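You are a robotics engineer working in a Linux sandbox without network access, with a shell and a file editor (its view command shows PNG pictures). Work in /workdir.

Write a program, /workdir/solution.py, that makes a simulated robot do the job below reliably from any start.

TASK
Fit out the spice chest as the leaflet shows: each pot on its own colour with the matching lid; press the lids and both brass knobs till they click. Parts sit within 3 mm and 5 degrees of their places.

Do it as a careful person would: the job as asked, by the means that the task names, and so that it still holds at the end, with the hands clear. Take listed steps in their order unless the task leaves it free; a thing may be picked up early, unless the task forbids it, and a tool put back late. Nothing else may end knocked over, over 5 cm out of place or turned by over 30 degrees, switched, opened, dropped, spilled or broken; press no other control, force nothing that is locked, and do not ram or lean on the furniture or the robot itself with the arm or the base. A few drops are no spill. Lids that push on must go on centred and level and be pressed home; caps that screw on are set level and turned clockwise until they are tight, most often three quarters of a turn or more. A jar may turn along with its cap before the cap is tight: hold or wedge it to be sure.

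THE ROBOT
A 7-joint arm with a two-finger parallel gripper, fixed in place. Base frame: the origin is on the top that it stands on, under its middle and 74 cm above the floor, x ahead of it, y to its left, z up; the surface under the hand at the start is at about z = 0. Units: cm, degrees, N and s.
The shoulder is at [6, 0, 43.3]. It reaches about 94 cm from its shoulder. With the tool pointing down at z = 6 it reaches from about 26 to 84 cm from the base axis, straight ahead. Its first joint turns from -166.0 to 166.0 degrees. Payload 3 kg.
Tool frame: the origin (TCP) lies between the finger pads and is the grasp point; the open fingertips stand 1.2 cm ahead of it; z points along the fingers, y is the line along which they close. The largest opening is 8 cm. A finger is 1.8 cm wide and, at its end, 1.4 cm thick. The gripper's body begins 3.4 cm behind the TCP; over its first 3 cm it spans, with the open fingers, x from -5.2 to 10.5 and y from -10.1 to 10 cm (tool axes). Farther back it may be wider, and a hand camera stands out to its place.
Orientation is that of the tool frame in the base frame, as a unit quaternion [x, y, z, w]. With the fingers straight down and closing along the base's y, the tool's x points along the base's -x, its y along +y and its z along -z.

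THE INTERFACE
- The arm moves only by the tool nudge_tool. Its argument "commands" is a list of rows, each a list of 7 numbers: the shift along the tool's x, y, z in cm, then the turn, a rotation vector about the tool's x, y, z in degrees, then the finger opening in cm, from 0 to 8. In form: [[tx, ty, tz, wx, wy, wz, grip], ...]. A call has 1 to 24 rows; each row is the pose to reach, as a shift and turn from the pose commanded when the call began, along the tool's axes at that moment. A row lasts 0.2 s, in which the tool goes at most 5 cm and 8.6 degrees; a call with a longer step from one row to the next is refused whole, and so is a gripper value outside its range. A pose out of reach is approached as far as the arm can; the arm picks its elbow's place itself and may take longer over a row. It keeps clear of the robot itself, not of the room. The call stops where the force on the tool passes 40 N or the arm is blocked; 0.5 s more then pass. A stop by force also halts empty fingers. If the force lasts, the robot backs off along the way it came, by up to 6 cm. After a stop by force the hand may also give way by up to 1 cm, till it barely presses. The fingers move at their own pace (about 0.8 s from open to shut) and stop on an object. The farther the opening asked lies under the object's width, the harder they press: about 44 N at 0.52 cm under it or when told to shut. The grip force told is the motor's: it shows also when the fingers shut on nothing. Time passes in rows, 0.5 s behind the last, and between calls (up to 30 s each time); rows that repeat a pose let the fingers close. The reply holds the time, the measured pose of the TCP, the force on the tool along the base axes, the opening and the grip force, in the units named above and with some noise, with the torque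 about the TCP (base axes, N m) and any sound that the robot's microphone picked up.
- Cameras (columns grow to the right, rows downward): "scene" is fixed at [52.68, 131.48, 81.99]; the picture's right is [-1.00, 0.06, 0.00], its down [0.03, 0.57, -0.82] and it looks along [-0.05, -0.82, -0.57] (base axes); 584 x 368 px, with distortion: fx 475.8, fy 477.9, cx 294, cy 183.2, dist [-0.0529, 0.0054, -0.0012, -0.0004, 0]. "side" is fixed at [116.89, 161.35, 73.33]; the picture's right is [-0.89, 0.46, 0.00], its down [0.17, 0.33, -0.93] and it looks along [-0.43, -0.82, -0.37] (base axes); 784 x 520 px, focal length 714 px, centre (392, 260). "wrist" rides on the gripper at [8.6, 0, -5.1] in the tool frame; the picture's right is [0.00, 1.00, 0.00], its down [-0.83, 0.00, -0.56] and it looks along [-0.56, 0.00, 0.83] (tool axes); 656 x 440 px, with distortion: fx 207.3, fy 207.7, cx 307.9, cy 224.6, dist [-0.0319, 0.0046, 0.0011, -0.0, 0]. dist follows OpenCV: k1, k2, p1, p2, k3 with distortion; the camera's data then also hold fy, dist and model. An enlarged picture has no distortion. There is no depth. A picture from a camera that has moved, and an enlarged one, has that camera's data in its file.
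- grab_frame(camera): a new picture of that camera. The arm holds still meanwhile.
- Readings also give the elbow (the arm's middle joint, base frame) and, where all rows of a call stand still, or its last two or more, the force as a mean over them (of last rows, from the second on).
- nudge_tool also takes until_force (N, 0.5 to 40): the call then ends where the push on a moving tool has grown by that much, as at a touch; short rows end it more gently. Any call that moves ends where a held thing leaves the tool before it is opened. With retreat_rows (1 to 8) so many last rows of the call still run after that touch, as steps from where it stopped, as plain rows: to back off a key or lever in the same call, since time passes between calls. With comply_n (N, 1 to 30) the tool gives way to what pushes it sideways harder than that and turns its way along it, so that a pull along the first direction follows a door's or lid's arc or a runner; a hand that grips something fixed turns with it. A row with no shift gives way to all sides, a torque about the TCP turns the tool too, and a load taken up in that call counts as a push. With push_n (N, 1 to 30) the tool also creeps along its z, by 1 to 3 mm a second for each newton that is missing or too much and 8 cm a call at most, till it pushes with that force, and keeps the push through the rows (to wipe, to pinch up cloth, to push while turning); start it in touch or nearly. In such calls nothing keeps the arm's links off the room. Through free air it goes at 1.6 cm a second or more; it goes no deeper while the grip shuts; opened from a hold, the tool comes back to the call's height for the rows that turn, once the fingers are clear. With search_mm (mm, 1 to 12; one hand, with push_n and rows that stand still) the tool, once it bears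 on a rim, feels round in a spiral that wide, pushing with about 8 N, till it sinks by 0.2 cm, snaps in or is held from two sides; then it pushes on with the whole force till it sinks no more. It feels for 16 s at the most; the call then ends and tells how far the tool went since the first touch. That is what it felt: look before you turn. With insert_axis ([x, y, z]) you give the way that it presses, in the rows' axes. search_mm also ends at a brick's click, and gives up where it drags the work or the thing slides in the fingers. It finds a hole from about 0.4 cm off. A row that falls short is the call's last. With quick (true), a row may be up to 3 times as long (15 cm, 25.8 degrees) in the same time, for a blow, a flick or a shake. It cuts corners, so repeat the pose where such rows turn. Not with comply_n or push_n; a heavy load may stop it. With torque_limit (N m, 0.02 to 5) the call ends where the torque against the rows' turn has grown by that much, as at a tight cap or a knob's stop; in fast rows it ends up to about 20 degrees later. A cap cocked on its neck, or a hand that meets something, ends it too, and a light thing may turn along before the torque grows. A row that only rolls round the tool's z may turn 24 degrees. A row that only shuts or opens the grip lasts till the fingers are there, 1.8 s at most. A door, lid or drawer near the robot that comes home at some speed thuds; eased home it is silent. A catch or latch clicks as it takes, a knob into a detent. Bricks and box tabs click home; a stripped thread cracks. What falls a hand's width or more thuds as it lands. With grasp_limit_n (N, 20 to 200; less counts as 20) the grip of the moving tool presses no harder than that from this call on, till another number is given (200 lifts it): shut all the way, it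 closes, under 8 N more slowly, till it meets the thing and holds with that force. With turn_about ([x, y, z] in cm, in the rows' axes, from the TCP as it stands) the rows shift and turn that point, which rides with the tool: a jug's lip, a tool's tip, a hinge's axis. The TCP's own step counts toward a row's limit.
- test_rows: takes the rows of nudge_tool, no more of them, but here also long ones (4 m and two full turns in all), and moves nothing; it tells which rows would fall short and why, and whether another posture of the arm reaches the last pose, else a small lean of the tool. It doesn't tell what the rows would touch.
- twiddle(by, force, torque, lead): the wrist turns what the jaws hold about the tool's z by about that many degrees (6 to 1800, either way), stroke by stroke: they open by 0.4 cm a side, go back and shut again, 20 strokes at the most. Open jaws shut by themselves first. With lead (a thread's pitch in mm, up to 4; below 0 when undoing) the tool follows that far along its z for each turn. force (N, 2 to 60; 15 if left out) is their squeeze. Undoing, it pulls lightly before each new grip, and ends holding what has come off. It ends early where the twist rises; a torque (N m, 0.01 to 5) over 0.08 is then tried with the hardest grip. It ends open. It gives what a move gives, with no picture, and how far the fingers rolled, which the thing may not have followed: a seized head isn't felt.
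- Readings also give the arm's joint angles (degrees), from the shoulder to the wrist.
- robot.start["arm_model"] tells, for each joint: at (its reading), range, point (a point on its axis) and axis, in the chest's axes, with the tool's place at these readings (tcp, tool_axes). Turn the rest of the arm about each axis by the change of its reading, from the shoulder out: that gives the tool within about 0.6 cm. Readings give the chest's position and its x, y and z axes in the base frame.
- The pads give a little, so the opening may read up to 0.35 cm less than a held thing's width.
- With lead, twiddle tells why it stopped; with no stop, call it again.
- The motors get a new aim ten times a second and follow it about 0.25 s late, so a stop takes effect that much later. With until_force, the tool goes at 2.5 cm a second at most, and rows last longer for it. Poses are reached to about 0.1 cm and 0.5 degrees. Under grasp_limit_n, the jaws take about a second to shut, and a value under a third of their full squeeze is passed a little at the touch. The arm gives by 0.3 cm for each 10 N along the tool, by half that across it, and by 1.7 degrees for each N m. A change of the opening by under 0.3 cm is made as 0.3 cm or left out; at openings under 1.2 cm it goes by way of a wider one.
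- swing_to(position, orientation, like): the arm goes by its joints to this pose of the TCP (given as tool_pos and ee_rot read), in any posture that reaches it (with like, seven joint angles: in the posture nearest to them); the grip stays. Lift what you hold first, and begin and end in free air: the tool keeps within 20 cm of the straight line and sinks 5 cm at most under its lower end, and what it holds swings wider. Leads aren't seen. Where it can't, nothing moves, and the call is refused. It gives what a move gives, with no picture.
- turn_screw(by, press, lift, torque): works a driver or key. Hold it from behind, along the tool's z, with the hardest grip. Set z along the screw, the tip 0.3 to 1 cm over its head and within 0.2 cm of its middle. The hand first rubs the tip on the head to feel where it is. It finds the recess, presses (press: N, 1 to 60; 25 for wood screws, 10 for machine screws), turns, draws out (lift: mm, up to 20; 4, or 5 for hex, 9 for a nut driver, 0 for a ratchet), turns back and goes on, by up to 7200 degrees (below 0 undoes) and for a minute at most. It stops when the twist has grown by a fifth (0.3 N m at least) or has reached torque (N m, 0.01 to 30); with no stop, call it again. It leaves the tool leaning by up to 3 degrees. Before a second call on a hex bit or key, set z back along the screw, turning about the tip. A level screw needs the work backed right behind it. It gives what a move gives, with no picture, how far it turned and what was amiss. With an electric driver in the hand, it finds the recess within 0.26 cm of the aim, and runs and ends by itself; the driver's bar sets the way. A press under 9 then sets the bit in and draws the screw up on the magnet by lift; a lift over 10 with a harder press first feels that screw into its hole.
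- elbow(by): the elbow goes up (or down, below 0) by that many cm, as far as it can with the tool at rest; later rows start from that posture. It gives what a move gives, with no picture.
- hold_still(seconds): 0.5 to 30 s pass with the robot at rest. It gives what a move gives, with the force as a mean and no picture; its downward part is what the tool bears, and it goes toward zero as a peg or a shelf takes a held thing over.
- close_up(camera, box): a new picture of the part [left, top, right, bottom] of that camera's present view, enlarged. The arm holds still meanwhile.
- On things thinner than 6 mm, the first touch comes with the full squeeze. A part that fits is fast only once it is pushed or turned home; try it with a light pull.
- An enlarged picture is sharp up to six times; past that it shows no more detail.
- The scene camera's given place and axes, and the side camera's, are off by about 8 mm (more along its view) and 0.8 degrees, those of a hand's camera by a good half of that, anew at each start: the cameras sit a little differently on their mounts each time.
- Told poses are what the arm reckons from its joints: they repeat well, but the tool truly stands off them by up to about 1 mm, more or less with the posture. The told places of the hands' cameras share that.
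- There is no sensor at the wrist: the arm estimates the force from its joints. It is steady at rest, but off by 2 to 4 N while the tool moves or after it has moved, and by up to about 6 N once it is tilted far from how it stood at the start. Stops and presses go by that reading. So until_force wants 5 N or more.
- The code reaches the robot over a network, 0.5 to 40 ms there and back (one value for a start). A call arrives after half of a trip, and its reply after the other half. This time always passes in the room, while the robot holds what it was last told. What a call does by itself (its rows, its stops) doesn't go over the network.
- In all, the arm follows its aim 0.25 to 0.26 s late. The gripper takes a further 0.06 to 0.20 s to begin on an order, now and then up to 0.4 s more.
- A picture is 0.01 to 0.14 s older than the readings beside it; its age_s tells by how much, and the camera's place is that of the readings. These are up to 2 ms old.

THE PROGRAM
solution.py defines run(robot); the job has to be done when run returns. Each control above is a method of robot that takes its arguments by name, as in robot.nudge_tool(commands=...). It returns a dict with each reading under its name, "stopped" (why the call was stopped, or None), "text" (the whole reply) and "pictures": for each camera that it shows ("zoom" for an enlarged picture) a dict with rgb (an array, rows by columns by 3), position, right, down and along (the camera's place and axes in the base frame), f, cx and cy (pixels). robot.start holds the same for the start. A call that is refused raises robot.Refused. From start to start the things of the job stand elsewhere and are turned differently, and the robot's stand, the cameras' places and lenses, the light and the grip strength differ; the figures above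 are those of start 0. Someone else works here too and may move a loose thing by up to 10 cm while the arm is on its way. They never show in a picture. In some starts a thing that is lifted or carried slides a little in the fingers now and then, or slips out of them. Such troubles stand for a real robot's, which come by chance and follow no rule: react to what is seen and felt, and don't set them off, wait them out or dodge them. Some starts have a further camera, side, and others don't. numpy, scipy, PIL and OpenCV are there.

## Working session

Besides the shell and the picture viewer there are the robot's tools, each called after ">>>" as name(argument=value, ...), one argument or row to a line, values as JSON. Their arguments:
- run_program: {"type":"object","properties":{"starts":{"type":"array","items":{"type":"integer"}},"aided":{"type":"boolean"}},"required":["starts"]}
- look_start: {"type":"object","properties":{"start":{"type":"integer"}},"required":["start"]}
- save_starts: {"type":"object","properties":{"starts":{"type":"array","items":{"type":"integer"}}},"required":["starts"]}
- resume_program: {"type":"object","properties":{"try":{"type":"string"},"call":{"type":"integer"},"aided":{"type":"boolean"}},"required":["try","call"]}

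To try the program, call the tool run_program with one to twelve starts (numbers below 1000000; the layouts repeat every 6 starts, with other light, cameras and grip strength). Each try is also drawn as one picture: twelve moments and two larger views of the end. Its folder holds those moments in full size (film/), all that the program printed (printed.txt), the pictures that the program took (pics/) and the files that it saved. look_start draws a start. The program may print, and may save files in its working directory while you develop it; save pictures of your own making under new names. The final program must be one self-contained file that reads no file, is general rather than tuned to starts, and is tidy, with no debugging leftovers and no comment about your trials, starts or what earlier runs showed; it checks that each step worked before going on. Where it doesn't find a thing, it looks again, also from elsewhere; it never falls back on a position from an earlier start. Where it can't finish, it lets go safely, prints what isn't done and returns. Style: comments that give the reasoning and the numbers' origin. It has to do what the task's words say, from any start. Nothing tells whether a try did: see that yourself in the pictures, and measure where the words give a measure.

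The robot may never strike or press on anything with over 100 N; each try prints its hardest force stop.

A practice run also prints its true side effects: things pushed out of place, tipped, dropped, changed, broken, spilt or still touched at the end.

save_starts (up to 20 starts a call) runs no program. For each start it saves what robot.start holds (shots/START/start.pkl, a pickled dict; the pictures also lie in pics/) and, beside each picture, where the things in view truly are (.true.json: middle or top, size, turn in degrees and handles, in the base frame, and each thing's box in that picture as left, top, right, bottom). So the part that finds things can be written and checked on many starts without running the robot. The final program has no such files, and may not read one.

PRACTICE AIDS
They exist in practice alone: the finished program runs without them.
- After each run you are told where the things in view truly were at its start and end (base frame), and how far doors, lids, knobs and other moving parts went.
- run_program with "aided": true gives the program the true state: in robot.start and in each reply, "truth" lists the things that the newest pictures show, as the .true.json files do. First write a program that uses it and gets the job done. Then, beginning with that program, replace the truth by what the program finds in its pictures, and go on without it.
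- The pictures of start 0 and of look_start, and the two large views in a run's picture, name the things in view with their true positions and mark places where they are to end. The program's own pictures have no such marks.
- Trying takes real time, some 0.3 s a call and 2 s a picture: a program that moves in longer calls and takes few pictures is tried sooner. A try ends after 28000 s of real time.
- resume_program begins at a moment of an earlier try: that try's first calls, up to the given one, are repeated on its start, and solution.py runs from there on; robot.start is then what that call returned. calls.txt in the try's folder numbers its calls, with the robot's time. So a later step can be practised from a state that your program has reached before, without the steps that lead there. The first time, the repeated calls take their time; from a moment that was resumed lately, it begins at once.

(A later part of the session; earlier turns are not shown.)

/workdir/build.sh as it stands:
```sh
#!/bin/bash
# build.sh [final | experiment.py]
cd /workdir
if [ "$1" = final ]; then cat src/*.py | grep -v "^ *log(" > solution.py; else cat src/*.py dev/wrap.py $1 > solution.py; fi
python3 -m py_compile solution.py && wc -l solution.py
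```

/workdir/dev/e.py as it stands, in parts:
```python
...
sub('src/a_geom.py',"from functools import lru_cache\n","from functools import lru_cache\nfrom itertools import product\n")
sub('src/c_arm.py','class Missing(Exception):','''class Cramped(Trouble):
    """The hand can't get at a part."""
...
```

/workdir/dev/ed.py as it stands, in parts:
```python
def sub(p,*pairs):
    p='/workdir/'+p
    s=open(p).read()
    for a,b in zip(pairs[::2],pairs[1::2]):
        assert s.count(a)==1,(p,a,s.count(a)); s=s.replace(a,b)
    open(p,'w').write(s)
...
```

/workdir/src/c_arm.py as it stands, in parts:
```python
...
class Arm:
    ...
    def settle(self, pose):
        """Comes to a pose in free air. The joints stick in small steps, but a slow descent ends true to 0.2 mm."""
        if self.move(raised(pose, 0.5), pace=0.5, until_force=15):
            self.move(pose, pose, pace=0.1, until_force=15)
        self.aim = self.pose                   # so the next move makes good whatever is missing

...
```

```bash
cd /workdir/dev; python3 - <<'EOF'
from ed import *
sub('src/c_arm.py','''"""Comes to a pose in free air. The joints stick in small steps, but a slow descent ends true to 0.2 mm."""''','''"""Comes to a pose in free air, slowly and from above, so that the arm doesn't overshoot."""''')
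EOF
cd ..; ./build.sh; cat src/a_geom.py
```

```text
2044 solution.py
"""Fits out the spice chest in the leaflet's order: dividers, pots, lids, cover, brass knobs.

Each thing is known by its shape. The same shape is matched to the edges in the hand camera's
pictures (on the table, in the fingers and in the chest) and keeps the hand clear of it.
Units are cm, degrees and N. A pose is a 4 x 4 matrix in the base frame.
"""
from collections import Counter
from functools import lru_cache
from itertools import product
from typing import NamedTuple

import cv2
import numpy as np
from scipy.optimize import least_squares, linear_sum_assignment
from scipy.spatial.distance import cdist
from scipy.spatial.transform import Rotation

# ---------------------------------------------------------------------------------- geometry

UP = np.array([0.0, 0.0, 1.0])
norm = np.linalg.norm


def frame(shift=(0, 0, 0), turn=(0, 0, 0)):
    """The pose with this origin and this rotation vector."""
    pose = np.eye(4)
    pose[:3, :3] = cv2.Rodrigues(np.radians(np.array(turn, float)))[0]
    pose[:3, 3] = shift
    return pose


def upright(x, y, z=0.0, yaw=0.0):
    return frame((x, y, z), (0, 0, yaw))


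def hand_pose(point, yaw, lean=0.0):
    """The tool pointing down, its camera looking towards `yaw`; a lean lifts the camera's side."""
    return frame(point, (0, 0, yaw)) @ frame(turn=(0, 180 + lean, 0))


def raised(pose, by):
    return frame((0, 0, by)) @ pose


def inverse(pose):
    return np.linalg.inv(pose)


def apply(pose, points):
    return np.asarray(points, float) @ pose[:3, :3].T + pose[:3, 3]


def offset(first, second):
    """Shift and rotation vector that lead from the first pose to the second, in the first's axes."""
    step = inverse(first) @ second
    return np.r_[step[:3, 3], Rotation.from_matrix(step[:3, :3]).as_rotvec(degrees=True)]


def wrap(angle, period=360.0):
    return (angle + period / 2) % period - period / 2


def heading(vector):
    return np.degrees(np.arctan2(vector[1], vector[0]))


def toward(angle):
    return np.array([np.cos(np.radians(angle)), np.sin(np.radians(angle)), 0.0])


def yaw_of(pose):
    """Heading of a pose, taken from its y axis, which stays level when the hand leans."""
    return heading(pose[:3, 1]) - 90


def tilt_of(pose):
    return np.degrees(np.arccos(np.clip(pose[2, 2], -1, 1)))


def apart(first, second):
    """Level distance between two poses."""
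    return norm(first[:2, 3] - second[:2, 3])


def is_near(first, second):
    """Whether two poses agree to 5 mm or 5 degrees, which is less than the open fingers leave free."""
    return norm(offset(first, second) / (1, 1, 1, 10, 10, 10)) < 0.5


def spaced(low, high, step):
    return np.linspace(low, high, int(np.ceil((high - low) / step)) + 1)


def around(radius, step):
    """Level shifts in a honeycomb of that radius, the shortest first."""
    counts = range(-int(2 * radius / step), int(2 * radius / step) + 1)
    shifts = [step * (i * toward(0) + j * toward(60)) for i in counts for j in counts]
    return sorted((shift for shift in shifts if norm(shift) < 1.001 * radius), key=norm)


# ------------------------------------------------------------------------------------ shapes

class Solid:
    """A box or an upright cylinder, given by its extents along the axes of `pose`."""

    def __init__(self, x, y, z, is_round=False, pose=np.eye(4)):
        low, high = np.sort([x, y, z], axis=1).T
        self.half = (high - low) / 2
        self.pose = pose @ frame((low + high) / 2)
        self.back = inverse(self.pose)
        self.is_round = is_round

    def distance(self, points):
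        local = apply(self.back, points)
        over = np.abs(local) - self.half
        if self.is_round:
            over = np.c_[norm(local[:, :2], axis=1) - self.half[0], over[:, 2]]
        return norm(np.maximum(over, 0), axis=1) + np.minimum(over.max(axis=1), 0)

    def hides(self, points, eye, grown):
        """Which sight lines pass through the solid, grown by that much on all sides."""
        start, half = apply(self.back, eye), self.half + grown
        ray = apply(self.back, points) - start + 1e-9
        ends = np.stack([(-half - start) / ray, (half - start) / ray])
        enter, leave = ends.min(axis=0).max(axis=1), ends.max(axis=0).min(axis=1)
        if self.is_round:
            square, along = (ray[:, :2] ** 2).sum(axis=1), ray[:, :2] @ start[:2]
            root = np.sqrt(np.maximum(along ** 2 - square * (start[:2] @ start[:2] - half[0] ** 2), 0))
            enter = np.maximum(enter, (-along - root) / square)
            leave = np.minimum(leave, (-along + root) / square)
        return (enter > 0) & (enter < np.minimum(leave, 1))

    def skin(self, step):
        """Points all over the surface."""
        grid = np.stack(np.meshgrid(*[spaced(-h, h, step) for h in self.half]), -1).reshape(-1, 3)
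        grid = grid[np.isclose(np.abs(grid), self.half).any(axis=1)]
        if self.is_round:
            grid[:, :2] /= np.maximum(norm(grid[:, :2], axis=1) / self.half[0], 1)[:, None]
        return apply(self.pose, grid)


def block(half_x, half_y, low, high):
    return Solid((-half_x, half_x), (-half_y, half_y), (low, high))


def cylinder(radius, low, high, x=0.0, y=0.0):
    return Solid((x - radius, x + radius), (y - radius, y + radius), (low, high), is_round=True)


def line(start, end, step=0.5):
    """An edge, as rows of a point and the edge's direction there."""
    start, span = np.array(start, float), np.subtract(end, start)
    count = max(3, int(norm(span) / step))
    points = start + span * ((np.arange(count) + 1) / (count + 1))[:, None]
    return np.c_[points, np.tile(span / norm(span), (count, 1))]


def chain(corners, z, step=0.5):
    return np.vstack([line((*a, z), (*b, z), step) for a, b in zip(corners, corners[1:])])


def rectangle(left, right, near, far, z, step=0.5):
    return chain([(left, near), (right, near), (right, far), (left, far), (left, near)], z, step)


def ring(radius, z, x=0.0, y=0.0, count=48):
    angle = np.arange(count) * 2 * np.pi / count
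    cos, sin = np.cos(angle), np.sin(angle)
    return np.c_[x + radius * cos, y + radius * sin, np.full(count, z), -sin, cos, np.zeros(count)]


def moved(pose, edges):
    return np.c_[apply(pose, edges[:, :3]), edges[:, 3:] @ pose[:3, :3].T]


class Shape:
    """A thing's solids and edges, about the middle of its foot.

    The edges at height `key` are its plainest outline from above. It looks the same after a
    turn by `period`; 0 stands for a round thing. Where the outline tells little from afar, `patch`
    gives a mix of red, green and blue, points where that is strong and points where it is weak.
    """

    def __init__(self, solids, edges=(), key=0.0, period=0, grain=0.8, patch=None):
        self.solids, self.key, self.period, self.patch = solids, key, period, patch
        self.edges = np.vstack([np.empty((0, 6)), *edges])
        self.skin = np.vstack([solid.skin(grain) for solid in solids])
        self.height = self.skin[:, 2].max()
        self.radius = norm(self.skin[:, :2], axis=1).max()

    def middle(self, pose):
        return apply(pose, self.height / 2 * UP)

    def lowest(self, pose):
        return apply(pose, self.skin)[:, 2].min()

    def lying(self, pitch=0.0, roll=0.0):
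        """Its pose on the table, with its middle over the origin, when it is tipped by these angles."""
        pose = frame(turn=(0, pitch, 0)) @ frame(turn=(roll, 0, 0)) @ frame(-self.height / 2 * UP)
        return raised(pose, -self.lowest(pose))

    def turned_over(self, pose):
        return pose @ frame(self.height * UP, (180, 0, 0))

    def spun_level(self, pose):
        """The same pose, with a round thing that is tipped spun till its y axis is level."""
        return pose @ upright(0, 0, 0, heading(-pose[2])) if not self.period and 15 < tilt_of(pose) < 165 else pose

    def distance(self, pose, points):
        local = apply(inverse(pose), points)
        return np.min([solid.distance(local) for solid in self.solids], axis=0)

    def hides(self, pose, points, eye, grown):
        points, eye = apply(inverse(pose), points), apply(inverse(pose), eye)
        return np.any([solid.hides(points, eye, grown) for solid in self.solids], axis=0)

    def outline(self, pose, eye):
        """The edges that show from `eye`, with the cylinders' sides, in the base frame."""
        edges, local = [self.edges], apply(inverse(pose), eye)
        for solid in self.solids:
            middle, (radius, _, half) = solid.pose[:3, 3], solid.half
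            away = norm((local - middle)[:2])
            # From nearly overhead a cylinder's sides shrink to nothing.
            if solid.is_round and half > 0.4 and away > radius + 0.25 * abs(local[2]):
                for sign in (-1, 1):
                    angle = heading(local - middle) + sign * np.degrees(np.arccos(radius / away))
                    side = middle + radius * toward(angle)
                    edges.append(line(side - half * UP, side + half * UP, half / 4))
        edges = moved(pose, np.vstack(edges))
        return edges[~self.hides(pose, edges[:, :3], eye, -0.02)]


def nearest(shape, pose, other):
    """Of the poses in which the shape looks the same, the one that is turned most like the other."""
    turn = yaw_of(other) - yaw_of(pose)
    return pose @ upright(0, 0, 0, turn - wrap(turn, shape.period) if shape.period else turn)


class Thing:
    """A shape at a pose; the pose is None while it isn't known."""

    def __init__(self, shape, pose=None, name=""):
        self.shape, self.pose, self.name = shape, pose, name
        self.riders = []                      # the things that move with it
        self.lost_at = None                   # where it was before it went missing
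        self.fallen = False                   # whether it may lie any way up, or on something
        self.lead = 0.0                       # by how much the last pictures favour its pose over the one turned over

    def shift_to(self, pose):
        for rider in self.riders:
            rider.pose = pose @ inverse(self.pose) @ rider.pose
        self.pose = pose

    @property
    def skin(self):
        return apply(self.pose, self.shape.skin)

    @property
    def middle(self):
        return self.shape.middle(self.pose)

    def distance(self, points):
        return self.shape.distance(self.pose, points)


# The kit's sizes were measured in enlarged pictures that were rectified to the parts' faces.
SIDES = (-1, 1)
PITCH = 6.5                                   # from one compartment to the next
SPOTS = [(x * PITCH, y * PITCH / 2) for x in (-1, 0, 1) for y in SIDES]
FLOOR, WALL_TOP = 2.0, 4.2                    # heights in the base
PIN_X, PIN_HEIGHT = 12.5, 1.4                 # the pins: from the base's middle, and over the cover's tabs
DIVIDER_HEIGHT, RACK_FLOOR = 3.2, 0.5         # the dividers wait upright in a rack
POT_HEIGHT, PLUG = 5.0, 0.6                   # a lid's plug goes that deep into its pot
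TAB = 0.4                                     # thickness of the cover's tabs, on which the knobs sit


def base_shape():
    solids = [block(13.8, 7.35, 0, FLOOR)]
    edges = [rectangle(-10.6, 10.6, -7.35, 7.35, WALL_TOP), rectangle(-9.5, 9.5, -6.25, 6.25, WALL_TOP)]
    edges += [ring(radius, FLOOR + 0.02, x, y, 32) for x, y in SPOTS for radius in (2.0, 2.6)]
    for s in SIDES:
        solids += [Solid((9.5 * s, 10.6 * s), (-7.35, 7.35), (0, WALL_TOP)),
                   Solid((-10.6, 10.6), (6.25 * s, 7.35 * s), (0, WALL_TOP)),
                   Solid((10.0 * s, 13.8 * s), (-1.3, 1.3), (0, WALL_TOP))]
        edges += [chain([(10.6 * s, -w), (13.8 * s, -w), (13.8 * s, w), (10.6 * s, w)], z, step)
                  for w, z, step in ((1.3, WALL_TOP, 0.25), (7.35, FLOOR, 0.5))]
    return Shape(solids, edges, WALL_TOP, 180)


def divider_shape(half, notches, notched_edge):
    """A board 0.5 thick. Its notches are 0.6 wide and go half way through from its top (1) or foot (-1)."""
    z = DIVIDER_HEIGHT
    notch_heights = z / 2, z / 2 * (1 + notched_edge)
    cuts = [x + 0.3 * s for x in notches for s in SIDES]
    ends = [-half, *(cuts if notched_edge > 0 else ()), half]              # of the top's stretches
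    edges = [line((x, -0.2, z), (x, 0.2, z), 0.06) for x in ends]
    edges += [line((half * s, -0.2, 0), (half * s, 0.2, 0), 0.06) for s in SIDES]
    for y in (-0.25, 0.25):
        edges += [line((a, y, z), (b, y, z), 0.25) for a, b in zip(ends[::2], ends[1::2])]
        edges += [line((-half, y, 0), (half, y, 0), 0.6)]
        edges += [line((half * s, y, 0), (half * s, y, z), 0.3) for s in SIDES]
        edges += [line(*((x, y, height) for height in notch_heights), 0.2) for x in cuts]
    return Shape([block(half, 0.25, 0, z)], edges, z, 180)


def cover_shape():
    solids = [block(1.4, 7.35, 5.0, 5.4), cylinder(1.1, 5.4, 7.7)]
    edges = [rectangle(-10.6, 10.6, -7.35, 7.35, 5.4)]
    for s in SIDES:
        solids += [Solid((1.4 * s, 10.6 * s), (-7.35, 7.35), (0, 5.4)),
                   Solid((10.6 * s, 13.8 * s), (-1.3, 1.3), (0, TAB))]
        edges += [rectangle(1.4 * s, 10.1 * s, -6.85, 6.85, 5.4), ring(0.5, TAB, PIN_X * s, count=8),
                  chain([(10.6 * s, -1.3), (13.8 * s, -1.3), (13.8 * s, 1.3), (10.6 * s, 1.3)], TAB)]
    return Shape(solids, edges, 5.4, 180)


def leaflet_shape():
    """A sheet of 42 x 31 that leans back by 30 degrees, with its dark "from above" panel."""
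    sheet = frame(turn=(60, 0, 0))
    edges = [rectangle(-21, 21, 0, 30.9, 0, 0.7), rectangle(6.3, 19.1, 1.45, 8.5, 0, 0.4)]
    solids = [Solid((-21, 21), (0, 30.9), (-0.5, 0), pose=sheet), Solid((-21, 21), (4, 18), (0, 5))]
    panel, paper = (moved(sheet, rectangle(6.3 - d, 19.1 + d, 1.45 - d, 8.5 + d, 0, 2.5))[:, :3] for d in (-0.8, 0.6))
    return Shape(solids, [moved(sheet, edge) for edge in edges], 0.0, 360, 3, ((0, -0.5, -0.5), panel, paper))


@lru_cache(maxsize=None)
def hand_shape(opening):
    """The hand in the tool frame: body, wrist, the box on its back, the camera, the fingers."""
    solids = [block(2.0, 10.1, -6, -3.4), block(2.4, 10.3, -11.5, -6), cylinder(4.6, -30, -11),
              block(2.6, 9.2, -14.5, -11.5), Solid((-5.25, -2.4), (-1.7, 1.7), (-8.3, -4.4)),
              Solid((-1.3, 1.3), (-1.3, 1.3), (-1.3, 1.3), pose=frame((9.2, 0, -6.7), (0, -34, 0))),
              Solid((-3, 3), (-0.6, 0.6), (-0.5, 0.5), pose=frame((5.6, 0, -8.4), (0, -21, 0)))]
    for s in SIDES:
        pad = s * opening / 2
        solids += [Solid((-0.9, 0.9), (pad, pad + 1.4 * s), (-0.6, 1.2)),
                   Solid((-1.0, 1.0), (pad + 0.8 * s, pad + 2.0 * s), (-1.5, -0.6)),
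                   Solid((-1.1, 1.1), (pad + 1.2 * s, pad + 2.6 * s), (-3.4, -1.5))]
    return Shape(solids)


BASE, COVER, LEAFLET = base_shape(), cover_shape(), leaflet_shape()
LONG_NOTCHES, SHORT_NOTCHES = ((-PITCH / 2, PITCH / 2), 1), ((0,), -1)
LONG, SHORT = DIVIDERS = divider_shape(9.85, *LONG_NOTCHES), divider_shape(6.6, *SHORT_NOTCHES)
NOTCHES = {LONG: LONG_NOTCHES, SHORT: SHORT_NOTCHES}
STRETCH = Shape([block(1, 0.25, 0, DIVIDER_HEIGHT)],                        # 2 cm of a divider's length
                [line((-1, y, z), (1, y, z), 0.06) for y in (-0.25, 0.25) for z in (0, DIVIDER_HEIGHT)], DIVIDER_HEIGHT)
RIBS = [(slot + 0.32 * s, slot + 0.92 * s) for slot in (-4, 0, 4) for s in SIDES]
RACK = Shape([block(4.5, 5.3, 0, RACK_FLOOR)] + [Solid((-4.5, 4.5), rib, (0, 1.5)) for rib in RIBS],
             [rectangle(-4.5, 4.5, *rib, 1.5) for rib in RIBS] + [rectangle(-4.5, 4.5, -5.3, 5.3, RACK_FLOOR, 0.25)],
             1.5, 180)
POT = Shape([cylinder(2.2, 0, 0.25), cylinder(2.4, 0.25, POT_HEIGHT)],
            [ring(2.2, 0), ring(2.29, POT_HEIGHT)] + [ring(2.4, z) for z in (0.25, 1.2, 4.0, POT_HEIGHT)], POT_HEIGHT)
LID = Shape([cylinder(2.04, 0, PLUG), cylinder(2.45, PLUG, 0.9), cylinder(0.8, 0.9, 2.1)],
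            [ring(1.94, 0), ring(2.04, 0), ring(2.45, PLUG), ring(2.45, 0.9, count=72),
             ring(0.8, 0.9, count=20), ring(0.7, 2.1, count=28)], 0.9)
PIN = Shape([cylinder(0.36, 0, 1.28), cylinder(0.28, 1.28, PIN_HEIGHT)],
            [ring(0.36, 1.28, count=12), ring(0.28, PIN_HEIGHT, count=24)], PIN_HEIGHT)
KNOB = Shape([cylinder(0.9, 0, 1.55), cylinder(0.7, 1.55, 1.75)],
             [ring(0.43, 0, count=16), ring(0.9, 0, count=32), ring(0.9, 1.55, count=32), ring(0.7, 1.75, count=32)],
             1.55, patch=((0.5, 0.5, -1), ring(0.45, 1, count=6)[:, :3], ring(2.2, 1, count=16)[:, :3]))
# The robot's stand: a round foot, the plate that overhangs the table, the arm's foot and a post.
STAND = Shape([cylinder(12.5, 0, 6.5), Solid((-19, 14.7), (-13.2, 21), (6.5, 10.3)),
               cylinder(8.8, 10, 43, 6), cylinder(3, 10, 120, -13, 17)], grain=10)
# The leaflet stands at the back of the table, so all that lies behind it counts as wall.
WALL = Shape([Solid((-150, 150), (17, 150), (0, 150))], grain=150)

# The ways a part can come to lie on a level top, as pitch and roll. At 146 a lid rests on rim and knob.
LIES = {POT: [(0, 0), (90, 0), (180, 0)], KNOB: [(0, 0), (90, 0), (180, 0)], LID: [(0, 0), (146, 0), (180, 0)],
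        LONG: [(0, 0), (0, 90), (90, 0), (0, -90), (-90, 0), (180, 0)], COVER: [(0, 0)]}
LIES[SHORT] = LIES[LONG]
PROPPED = {POT: [(45, 0)], LID: [(45, 0)], KNOB: [(45, 0)], LONG: [(0, 45), (0, -45)], SHORT: [(0, 45), (0, -45)]}
```

```bash
cd /workdir; sed -n 1,350p src/b_vision.py
```

```text
# ------------------------------------------------------------------------------------ vision

class Lens:
    """The projection of a picture, with the camera's pose (axes: right, down, along)."""

    def __init__(self, picture, camera):
        self.camera = camera
        self.size = np.array(picture["rgb"].shape[1::-1])
        self.focal = np.array([picture["f"], picture.get("fy", picture["f"])])
        self.centre = np.array([picture["cx"], picture["cy"]]) - 0.5
        self.dist = np.array(picture.get("dist", np.zeros(5)), float)

    @property
    def eye(self):
        return self.camera[:3, 3]

    def project(self, points):
        local = apply(inverse(self.camera), points)
        depth = np.maximum(local[..., 2], 0.4 * norm(local[..., :2], axis=-1) + 1e-6)
        x, y = local[..., 0] / depth, local[..., 1] / depth
        k1, k2, p1, p2, k3 = self.dist
        r = x * x + y * y
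        gain = 1 + r * (k1 + r * (k2 + r * k3))
        bent = [x * gain + 2 * p1 * x * y + p2 * (r + 2 * x * x), y * gain + p1 * (r + 2 * y * y) + 2 * p2 * x * y]
        return np.stack(bent, -1) * self.focal + self.centre


class View(Lens):
    """One picture of the hand camera; `hand` is the hand as it stood in it."""

    def __init__(self, picture, camera, hand):
        super().__init__(picture, camera)
        self.picture, self.hand = picture, hand
        self.rgb = picture["rgb"].astype(np.float32)
        # Taken against the brightness round it, an edge is as strong in the shade as in the light.
        smooth = cv2.GaussianBlur(self.rgb, (0, 0), 0.7) + 25
        self.tones = np.log(smooth)
        self.slopes = [slope / cv2.GaussianBlur(smooth, (0, 0), 7) for slope in slopes(smooth)]
        # Most of a picture is plain, so its median slope is the camera's grain.
        self.grain = 0.006 + 1.5 * np.median(norm(self.slopes[0][::4, ::4], axis=2))
        self.heeded = np.pad(np.ones(self.size[::-1] - 8, np.uint8), 4)    # where the picture tells anything
        self.likely = np.ones_like(self.heeded)                            # where edges may be the sought thing's

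    def read(self, mask, pixels):
        columns, rows = np.moveaxis(np.clip(np.rint(pixels), 0, self.size - 1).astype(int), -1, 0)
        return mask[rows, columns] > 0

    def heeds(self, pixels):
        return self.read(self.heeded, pixels)

    def ignore(self, things):
        """From now on passes over whatever lies within 3.5 mm of these things' outlines."""
        for thing in things:
            points = thing.shape.outline(thing.pose, self.eye)[:, :3]
            points = points[self.shows(points, things)]
            for pixel, radius in zip(self.project(points), 0.35 * self.focal[0] / norm(points - self.eye, axis=1)):
                cv2.circle(self.heeded, np.rint(pixel).astype(int).tolist(), round(radius), 0, -1)

    def keep_to(self, low, high):
        """From now on sees no edge more than 5 pixels from a colour between these hues."""
        hue = hues(cv2.GaussianBlur(self.rgb, (0, 0), 1.5))
        alike = ((low < hue) & (hue < high)).all(axis=2)
        self.likely = cv2.dilate(cv2.erode(alike.astype(np.uint8), np.ones((3, 3))), np.ones((13, 13)))
        self.slopes = [slope * self.likely[..., None] for slope in self.slopes]

    def shows(self, points, others=()):
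        """Which points lie in the picture, hidden neither by the hand nor by the other things."""
        shown = self.heeds(self.project(points)) & ~self.hand.shape.hides(self.hand.pose, points, self.eye, 0.05)
        for other in others:
            shown &= ~other.shape.hides(other.pose, points, self.eye, -0.02)
        return shown

    def colours(self, points):
        return sample(self.rgb, self.project(points)[None])[0]

    def normals(self, edges):
        """Where edges lie in the picture, and the unit vectors across them."""
        pixels = self.project(edges[..., :3])
        along = self.project(edges[..., :3] + 0.01 * edges[..., 3:]) - pixels
        return pixels, along[..., ::-1] * (1, -1) / (norm(along, axis=-1, keepdims=True) + 1e-12)

    def crossings(self, pixels, normals, width):
        """The picture's edges up to `width` pixels along each normal: distances and weights (0 to 1)."""
        steps = np.arange(-np.ceil(width) - 1, np.ceil(width) + 1.1, 0.5)
        places = pixels[:, None] + normals[:, None] * steps[:, None]
        sideways = (normals[:, ::-1] * (1, -1))[:, None]
        dx, dy = (sum(sample(slope, places + k * sideways, cv2.INTER_CUBIC) for k in (-1.2, 0, 1.2)) / 3
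                  for slope in self.slopes)
        nx, ny = normals[:, :1, None], normals[:, 1:, None]
        across, along = norm(dx * nx + dy * ny, axis=2), norm(dx * ny - dy * nx, axis=2)[:, 1:-1]
        before, here, after = across[:, :-2], across[:, 1:-1], across[:, 2:]
        peak = (here > before) & (here >= after)
        vertex = 0.25 * (before - after) / np.minimum(before - 2 * here + after, -1e-9)
        return steps[1:-1] + peak * vertex, peak * here ** 2 / (here ** 2 + 4 * along ** 2 + self.grain ** 2)


def hues(rgb):
    """How warm a colour is, and how much greener than the dividers' pale wood, be that matt or shining."""
    return np.log(rgb + 1) @ np.transpose([(1, 0, -1), (-0.65, 1, -0.35)])


def slopes(image):
    return [cv2.Sobel(image, cv2.CV_32F, dx, 1 - dx) / 8 for dx in (1, 0)]


def sample(image, pixels, method=cv2.INTER_LINEAR):
    return cv2.remap(image, pixels.astype(np.float32), None, method, borderMode=cv2.BORDER_REPLICATE)


# How far a fit may shift and turn a thing along and about x, y and z (standard deviations).
STANDING = (3, 3, 0.001, 0.001, 0.001, 10)
NEARLY_STANDING = (1, 1, 0.1, 0.3, 0.3, 3)
NEARLY_LEVEL = (1, 1, 0.03, 0.001, 0.001, 3)
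FREE = (1, 1, 0.5, 5, 5, 5)
TUMBLED = (1, 1, 1.5, 20, 20, 20)

# Shares of an outline that meet edges: a true fit has 0.6 to 0.9, a chance one under 0.45.
FAINT, PLAIN, SURE = 0.45, 0.53, 0.72
HIDDEN = 0.25           # with less of its outline in view, a picture tells nothing of a thing


class Fit(NamedTuple):
    pose: np.ndarray
    score: float        # the share of the outline in view that met an edge
    shown: float        # the share of the outline that was in view


def best(fits):
    return max(fits, key=lambda found: found.score, default=Fit(None, 0.0, 0.0))


def is_there(shape, found):
    """Whether a fit shows a thing where it was. Straight sides meet half their edges even when slid along."""
    return found.score > FAINT + (0.2 * found.shown if shape.period else 0)


def discounted(found):
    """Where a shape may lie any way up, even half of its outline can meet edges by chance."""
    return found._replace(score=found.score * min(1, found.shown / 0.7) ** 0.7)


def fit(view, shape, pose, give=STANDING, reach=0.5, others=(), pivot=None):
    """Draws a shape's outline onto the picture's edges, from up to `reach` cm off.

    `give` holds for the axes of `pivot`, else for level ones at the shape's key outline.
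    """
    pivot = upright(*apply(pose, shape.key * UP), yaw_of(pose)) if pivot is None else pivot
    local, change, stiffness = inverse(pivot) @ pose, np.zeros(6), np.diag(1 / np.square(give))
    for width in (reach, reach / 3):
        edges = shape.outline(pose, view.eye)
        shown = view.shows(edges[:, :3], others)
        if shown.sum() < 12:
            return Fit(pose, 0.0, 0.0)
        edges = edges[shown]
        points = edges[:, :3]
        pixels, normals = view.normals(edges)
        rates = np.stack([((view.project(points + 0.01 * axis) - pixels) * normals).sum(axis=1) / 0.01
                          for axis in pivot[:3, :3].T], axis=1)
        scale = np.median(norm(rates, axis=1))
        rates = np.c_[rates, np.radians(np.cross(apply(inverse(pivot), points) - change[:3], rates))]
        sharp = 0.6 + 0.015 * scale                    # the blur, and 0.15 mm of error in the sizes
        wide = max(width * scale, 3 * sharp)
        distances, weights = view.crossings(pixels, normals, wide)
        step = np.zeros(6)
        # Each point is drawn to all edges near it, ever more narrowly; points with none drop out.
        for spread in np.geomspace(wide / 2, sharp, 8).tolist() + [sharp] * 3:
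            pull = weights * np.exp(-0.5 * ((distances - (rates @ step)[:, None]) / spread) ** 2)
            total = pull.sum(axis=1) + 1e-9
            weighted = rates.T * total / (total + 0.3) / (2 * spread) ** 2
            step = np.linalg.solve(weighted @ rates + stiffness,
                                   weighted @ ((pull * distances).sum(axis=1) / total) - stiffness @ change)
        change = change + step
        pose = pivot @ frame(change[:3], change[3:]) @ local
    # Points that fall together in the picture count as one, and a small part of an outline may meet edges by chance.
    crowd = np.maximum(1 - cdist(pixels, pixels) / (0.3 * scale), 0).sum(axis=1)
    return Fit(pose, np.average(pull.max(axis=1), weights=1 / crowd) * min(1, shown.mean() / 0.3), shown.mean())


def best_fit(view, shape, pose, give=STANDING, reach=0.5, others=(), pivot=None):
    """The best of fits from all over the reach, since a shadow or a rim's second edge can trap a single one."""
    found, middle = fit(view, shape, pose, give, reach, others, pivot), 0
    for radius, step in ((reach, 0.3), (reach / 4, reach / 8)) if found.shown > HIDDEN else ():
        found = best([found] + [fit(view, shape, frame(middle + shift) @ pose, give, 0.7 * step, others, pivot)
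                                for shift in around(radius, step)])
        middle = (found.pose - pose)[:3, 3] * (1, 1, 0)
    return found


def by_edges(view, outlines, middle, span):
    """Rows of (match, x, y, index): the shifts, up to `span`, at which one of the outlines meets edges.

    Picture and outlines are cast onto the level plane through `middle`. An outline in that plane
    holds wherever it is shifted, one with depth only nearby. Edge directions are compared as
    doubled angles, so it doesn't matter which side is the brighter.
    """
    def cast(points):
        eye = view.eye
        return (eye - middle + (points - eye) * (eye[2] - middle[2]) / (eye[2] - points[:, 2:]))[:, :2]

    size = max(norm(cast(edges[:, :3]), axis=1).max() for edges in outlines)
    cell = 0.3 if size > 12 else 0.2 if size > 2 else 0.1
    rim = int(size / cell) + 2
    plane = level_grid(middle, int(span / cell) + rim, cell)
    pixels = view.project(plane)
    tones = sample(view.tones, pixels)
    dx, dy = slopes(tones - cv2.GaussianBlur(tones, (0, 0), 2))            # without the soft shadows
    strength = (dx * dx + dy * dy).sum(axis=2) + np.float32(2 * view.grain) ** 2
    weight = view.read(view.heeded & view.likely, pixels) / strength
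    fields = [cv2.GaussianBlur(part.sum(axis=2) * weight, (0, 0), 0.8) for part in (dx * dx - dy * dy, 2 * dx * dy)]
    found = []
    for index, edges in enumerate(outlines):
        points = cast(edges[:, :3])
        angles = 2 * np.radians(heading((cast(edges[:, :3] + 0.01 * edges[:, 3:]) - points).T) + 90)
        match = 0
        for field, values in zip(fields, (np.cos(angles), np.sin(angles))):
            kernel = np.zeros((2 * rim + 1, 2 * rim + 1), np.float32)
            np.add.at(kernel.T, tuple(np.rint(points.T / cell).astype(int) + rim), values)
            match = match + cv2.matchTemplate(field, kernel, cv2.TM_CCORR) / len(edges)
        rows, columns = np.nonzero((match == cv2.dilate(match, np.ones((7, 7)))) & (match > 0.12))
        found += [(match[r, c], *(plane[r + rim, c + rim] - middle)[:2], index) for r, c in zip(rows, columns)]
    return sorted(found, reverse=True)


def by_patch(view, patch, poses, span, cell):
    """Rows of (contrast, x, y, index): the shifts of one of the poses at which a patch stands out on even ground."""
    mix, inside, outside = patch
    tone, centre = view.tones @ np.float32(mix), inside.mean(axis=0)
    places = level_grid(poses[0][:3, 3] + centre * UP, int(span / cell), cell)
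    pixels = view.project(places)
    # Only places with the right tone are worth trying; OpenCV takes up to 32767 rows of them.
    places = places[view.heeds(pixels) & (sample(tone, pixels) > np.quantile(tone, 0.3) + 0.15)]
    places = places[::len(places) // 32000 + 1]
    found = []
    for index, pose in enumerate(poses if len(places) else ()):
        shifts = places - apply(pose, centre)
        inner, outer = (sample(tone, view.project(shifts[:, None] + apply(pose, points)))
                        for points in (inside, outside))
        contrast = inner.mean(axis=1) - inner.std(axis=1) - outer.mean(axis=1) - outer.std(axis=1)
        found += [(contrast[i], *shifts[i, :2], index) for i in np.flatnonzero(contrast > 0.15)]
    return sorted(found, reverse=True)


def level_grid(middle, count, cell):
    axis = np.arange(-count, count + 1) * cell
    return middle + np.stack(np.broadcast_arrays(axis, axis[:, None], 0), -1)


def guesses(view, shape, middle, span, foot, count, others=()):
    """The likeliest upright poses of a shape within `span` of `middle`."""
    turned = [upright(*middle[:2], foot, yaw) for yaw in np.arange(0, shape.period or 1, 5 if shape.patch else 2.5)]
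    centre = apply(turned[0], shape.key * UP)
    if shape.patch:
        found = by_patch(view, shape.patch, turned, span, min(0.8, shape.radius / 4))
    else:
        key = shape.edges[np.abs(shape.edges[:, 2] - shape.key) < 0.01]
        found = by_edges(view, [moved(pose, key) for pose in turned], centre, span)
    if found and others and not shape.period:
        # A round outline is some known thing's if the sight line through it ends on that thing.
        sights = centre + np.array(found)[:, 1:] * (1, 1, 0) - view.eye
        ends = view.eye - sights * view.eye[2] / sights[:, 2:]
        taken = np.any([other.shape.hides(other.pose, ends, view.eye, 0) for other in others], axis=0)
        found = [row for row, is_taken in zip(found, taken) if not is_taken]
    poses = [upright(x, y) @ turned[index] for _, x, y, index in found[:15 * count]]
    if not shape.patch:
        # The rest of the outline tells the thing from others that share some of its lines.
        poses.sort(key=lambda pose: -likeness(view, shape, pose))
    kept = []
    for pose in poses:
        if all(apart(pose, other) > 1.2 or abs(wrap(yaw_of(pose) - yaw_of(other), shape.period or 1)) > 8
               for other in kept):
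            kept.append(pose)
        if len(kept) == count:
            break
    return kept


def fallen_guesses(view, shape, spots, span):
    """For each way that a shape can lie or lean, its likeliest poses within `span` of one of the spots."""
    step = 30 / np.hypot(shape.radius, shape.height / 2)                   # a turn that shifts its corners by 0.5 cm
    for lie in (shape.lying(*angles) for angles in LIES[shape][:3] + PROPPED.get(shape, [])):
        period = shape.period or (1 if abs(lie[2, 2]) > 0.99 else 360)     # on end, a round thing has no heading
        poses = [upright(0, 0, 0, yaw) @ lie for yaw in np.arange(0, period, step)]
        found = []
        for spot in spots:
            outlines = [shape.outline(frame(spot) @ pose, view.eye) for pose in poses]
            found += [(match, frame(spot + (x, y, 0)) @ poses[index])
                      for match, x, y, index in by_edges(view, outlines, spot + shape.middle(lie), span)[:10]]
        yield from (pose for _, pose in sorted(found, key=lambda row: -row[0])[:10])


def fit_tumbled(view, shape, pose, others):
    """A fit that is free in all ways."""
    def improved(found, starts):
        fits = [found] + [fit(view, shape, start, TUMBLED, 0.6, others, pivot) for start in starts]
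        return max((fit(view, shape, rough.pose, TUMBLED, 0.2, others, pivot) for rough in fits),
                   key=lambda fine: discounted(fine).score)

    pivot, middle = upright(*shape.middle(pose)), frame(shape.height / 2 * UP)
    found = improved(best_fit(view, shape, pose, TUMBLED, 0.6, others, pivot), ())
    if shape in DIVIDERS:
        # A board's long edges fit as well when it is slid along, nearer or farther, or leans the other way.
        found = improved(found, [found.pose @ upright(x * side, 0) for x in (1, 2, 4, 6.5) for side in SIDES])
        sight = shape.middle(found.pose) - view.eye
        found = improved(found, [frame(share * sight) @ found.pose for share in (-0.12, -0.06, 0.06, 0.12)])
        found = improved(found, [found.pose @ middle @ frame(turn=(roll, 0, 0)) @ inverse(middle)
                                 for roll in range(-75, 90, 15)])
    elif not shape.period:
        # A cylinder's sides fit as well when one end is propped up.
        found = improved(found, [shape.spun_level(found.pose) @ middle @ frame(turn=(0, pitch, 0)) @ inverse(middle)
                                 @ frame(shift * UP) for pitch in (-40, -20, 20, 40) for shift in (-0.4, 0, 0.4)])
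    return found


def notch_lead(view, shape, pose, others):
    """How much plainer a divider's notches show where that pose has them than along its other edge."""
    def mark(edge):
        """The strongest change of tone along that edge: mostly over 0.4 at a notch, under 0.25 on plain wood."""
        marks, half = [], DIVIDER_HEIGHT / 2
        faces = [((0, half + edge * half), edge * UP)] + [((0.25 * s, half + edge), (0, s, 0)) for s in SIDES]
        for x, (place, normal) in product(notches, faces):
            points = apply(pose, line((x - 1.3, *place), (x + 1.3, *place), 0.1)[:, :3])
            sight = view.eye - points.mean(axis=0)
            if sight @ pose[:3, :3] @ normal > 0.35 * norm(sight) and view.shows(points, others).all():
                tones = cv2.blur(np.log(view.colours(points) + 25), (1, 5))
                marks.append(norm(tones - np.linspace(tones[0], tones[-1], len(tones)), axis=1).max())
        return min(max(marks, default=0.25), 1)

    notches, notched_edge = NOTCHES[shape]
    return (mark(notched_edge) - mark(-notched_edge)) / 3


def fit_resting(view, shape, pose, floor, others):
    """The fit nearest to a pose in which the shape rests on a level floor."""
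    middle = shape.middle(pose)
    lie = max((shape.lying(*angles) for angles in LIES[shape]), key=lambda lie: lie[2, :3] @ pose[2, :3])
    # A picture tells distance poorly, so it is shifted along the sight line.
    goal = view.eye + (middle - view.eye) * (view.eye[2] - floor - shape.middle(lie)[2]) / (view.eye[2] - middle[2])
    turn = Rotation.align_vectors(UP, pose[:3, :3] @ lie[2, :3])[0].as_rotvec(degrees=True)
    return best_fit(view, shape, frame(goal, turn) @ frame(-middle) @ pose, STANDING, 0.3, others)


def likeness(view, shape, pose):
    """A quick measure of how much of the outline has an edge within a few pixels."""
    pixels, normals = view.normals(shape.outline(pose, view.eye)[::3])
    inside, met = view.heeds(pixels), view.crossings(pixels, normals, 2)[1].max(axis=1)
    return (met ** 2 * inside).sum() / max(inside.sum(), 0.6 * len(inside))
```

```bash
cd /workdir; cp -r src src_v35; ./build.sh
```

```text
2044 solution.py
```

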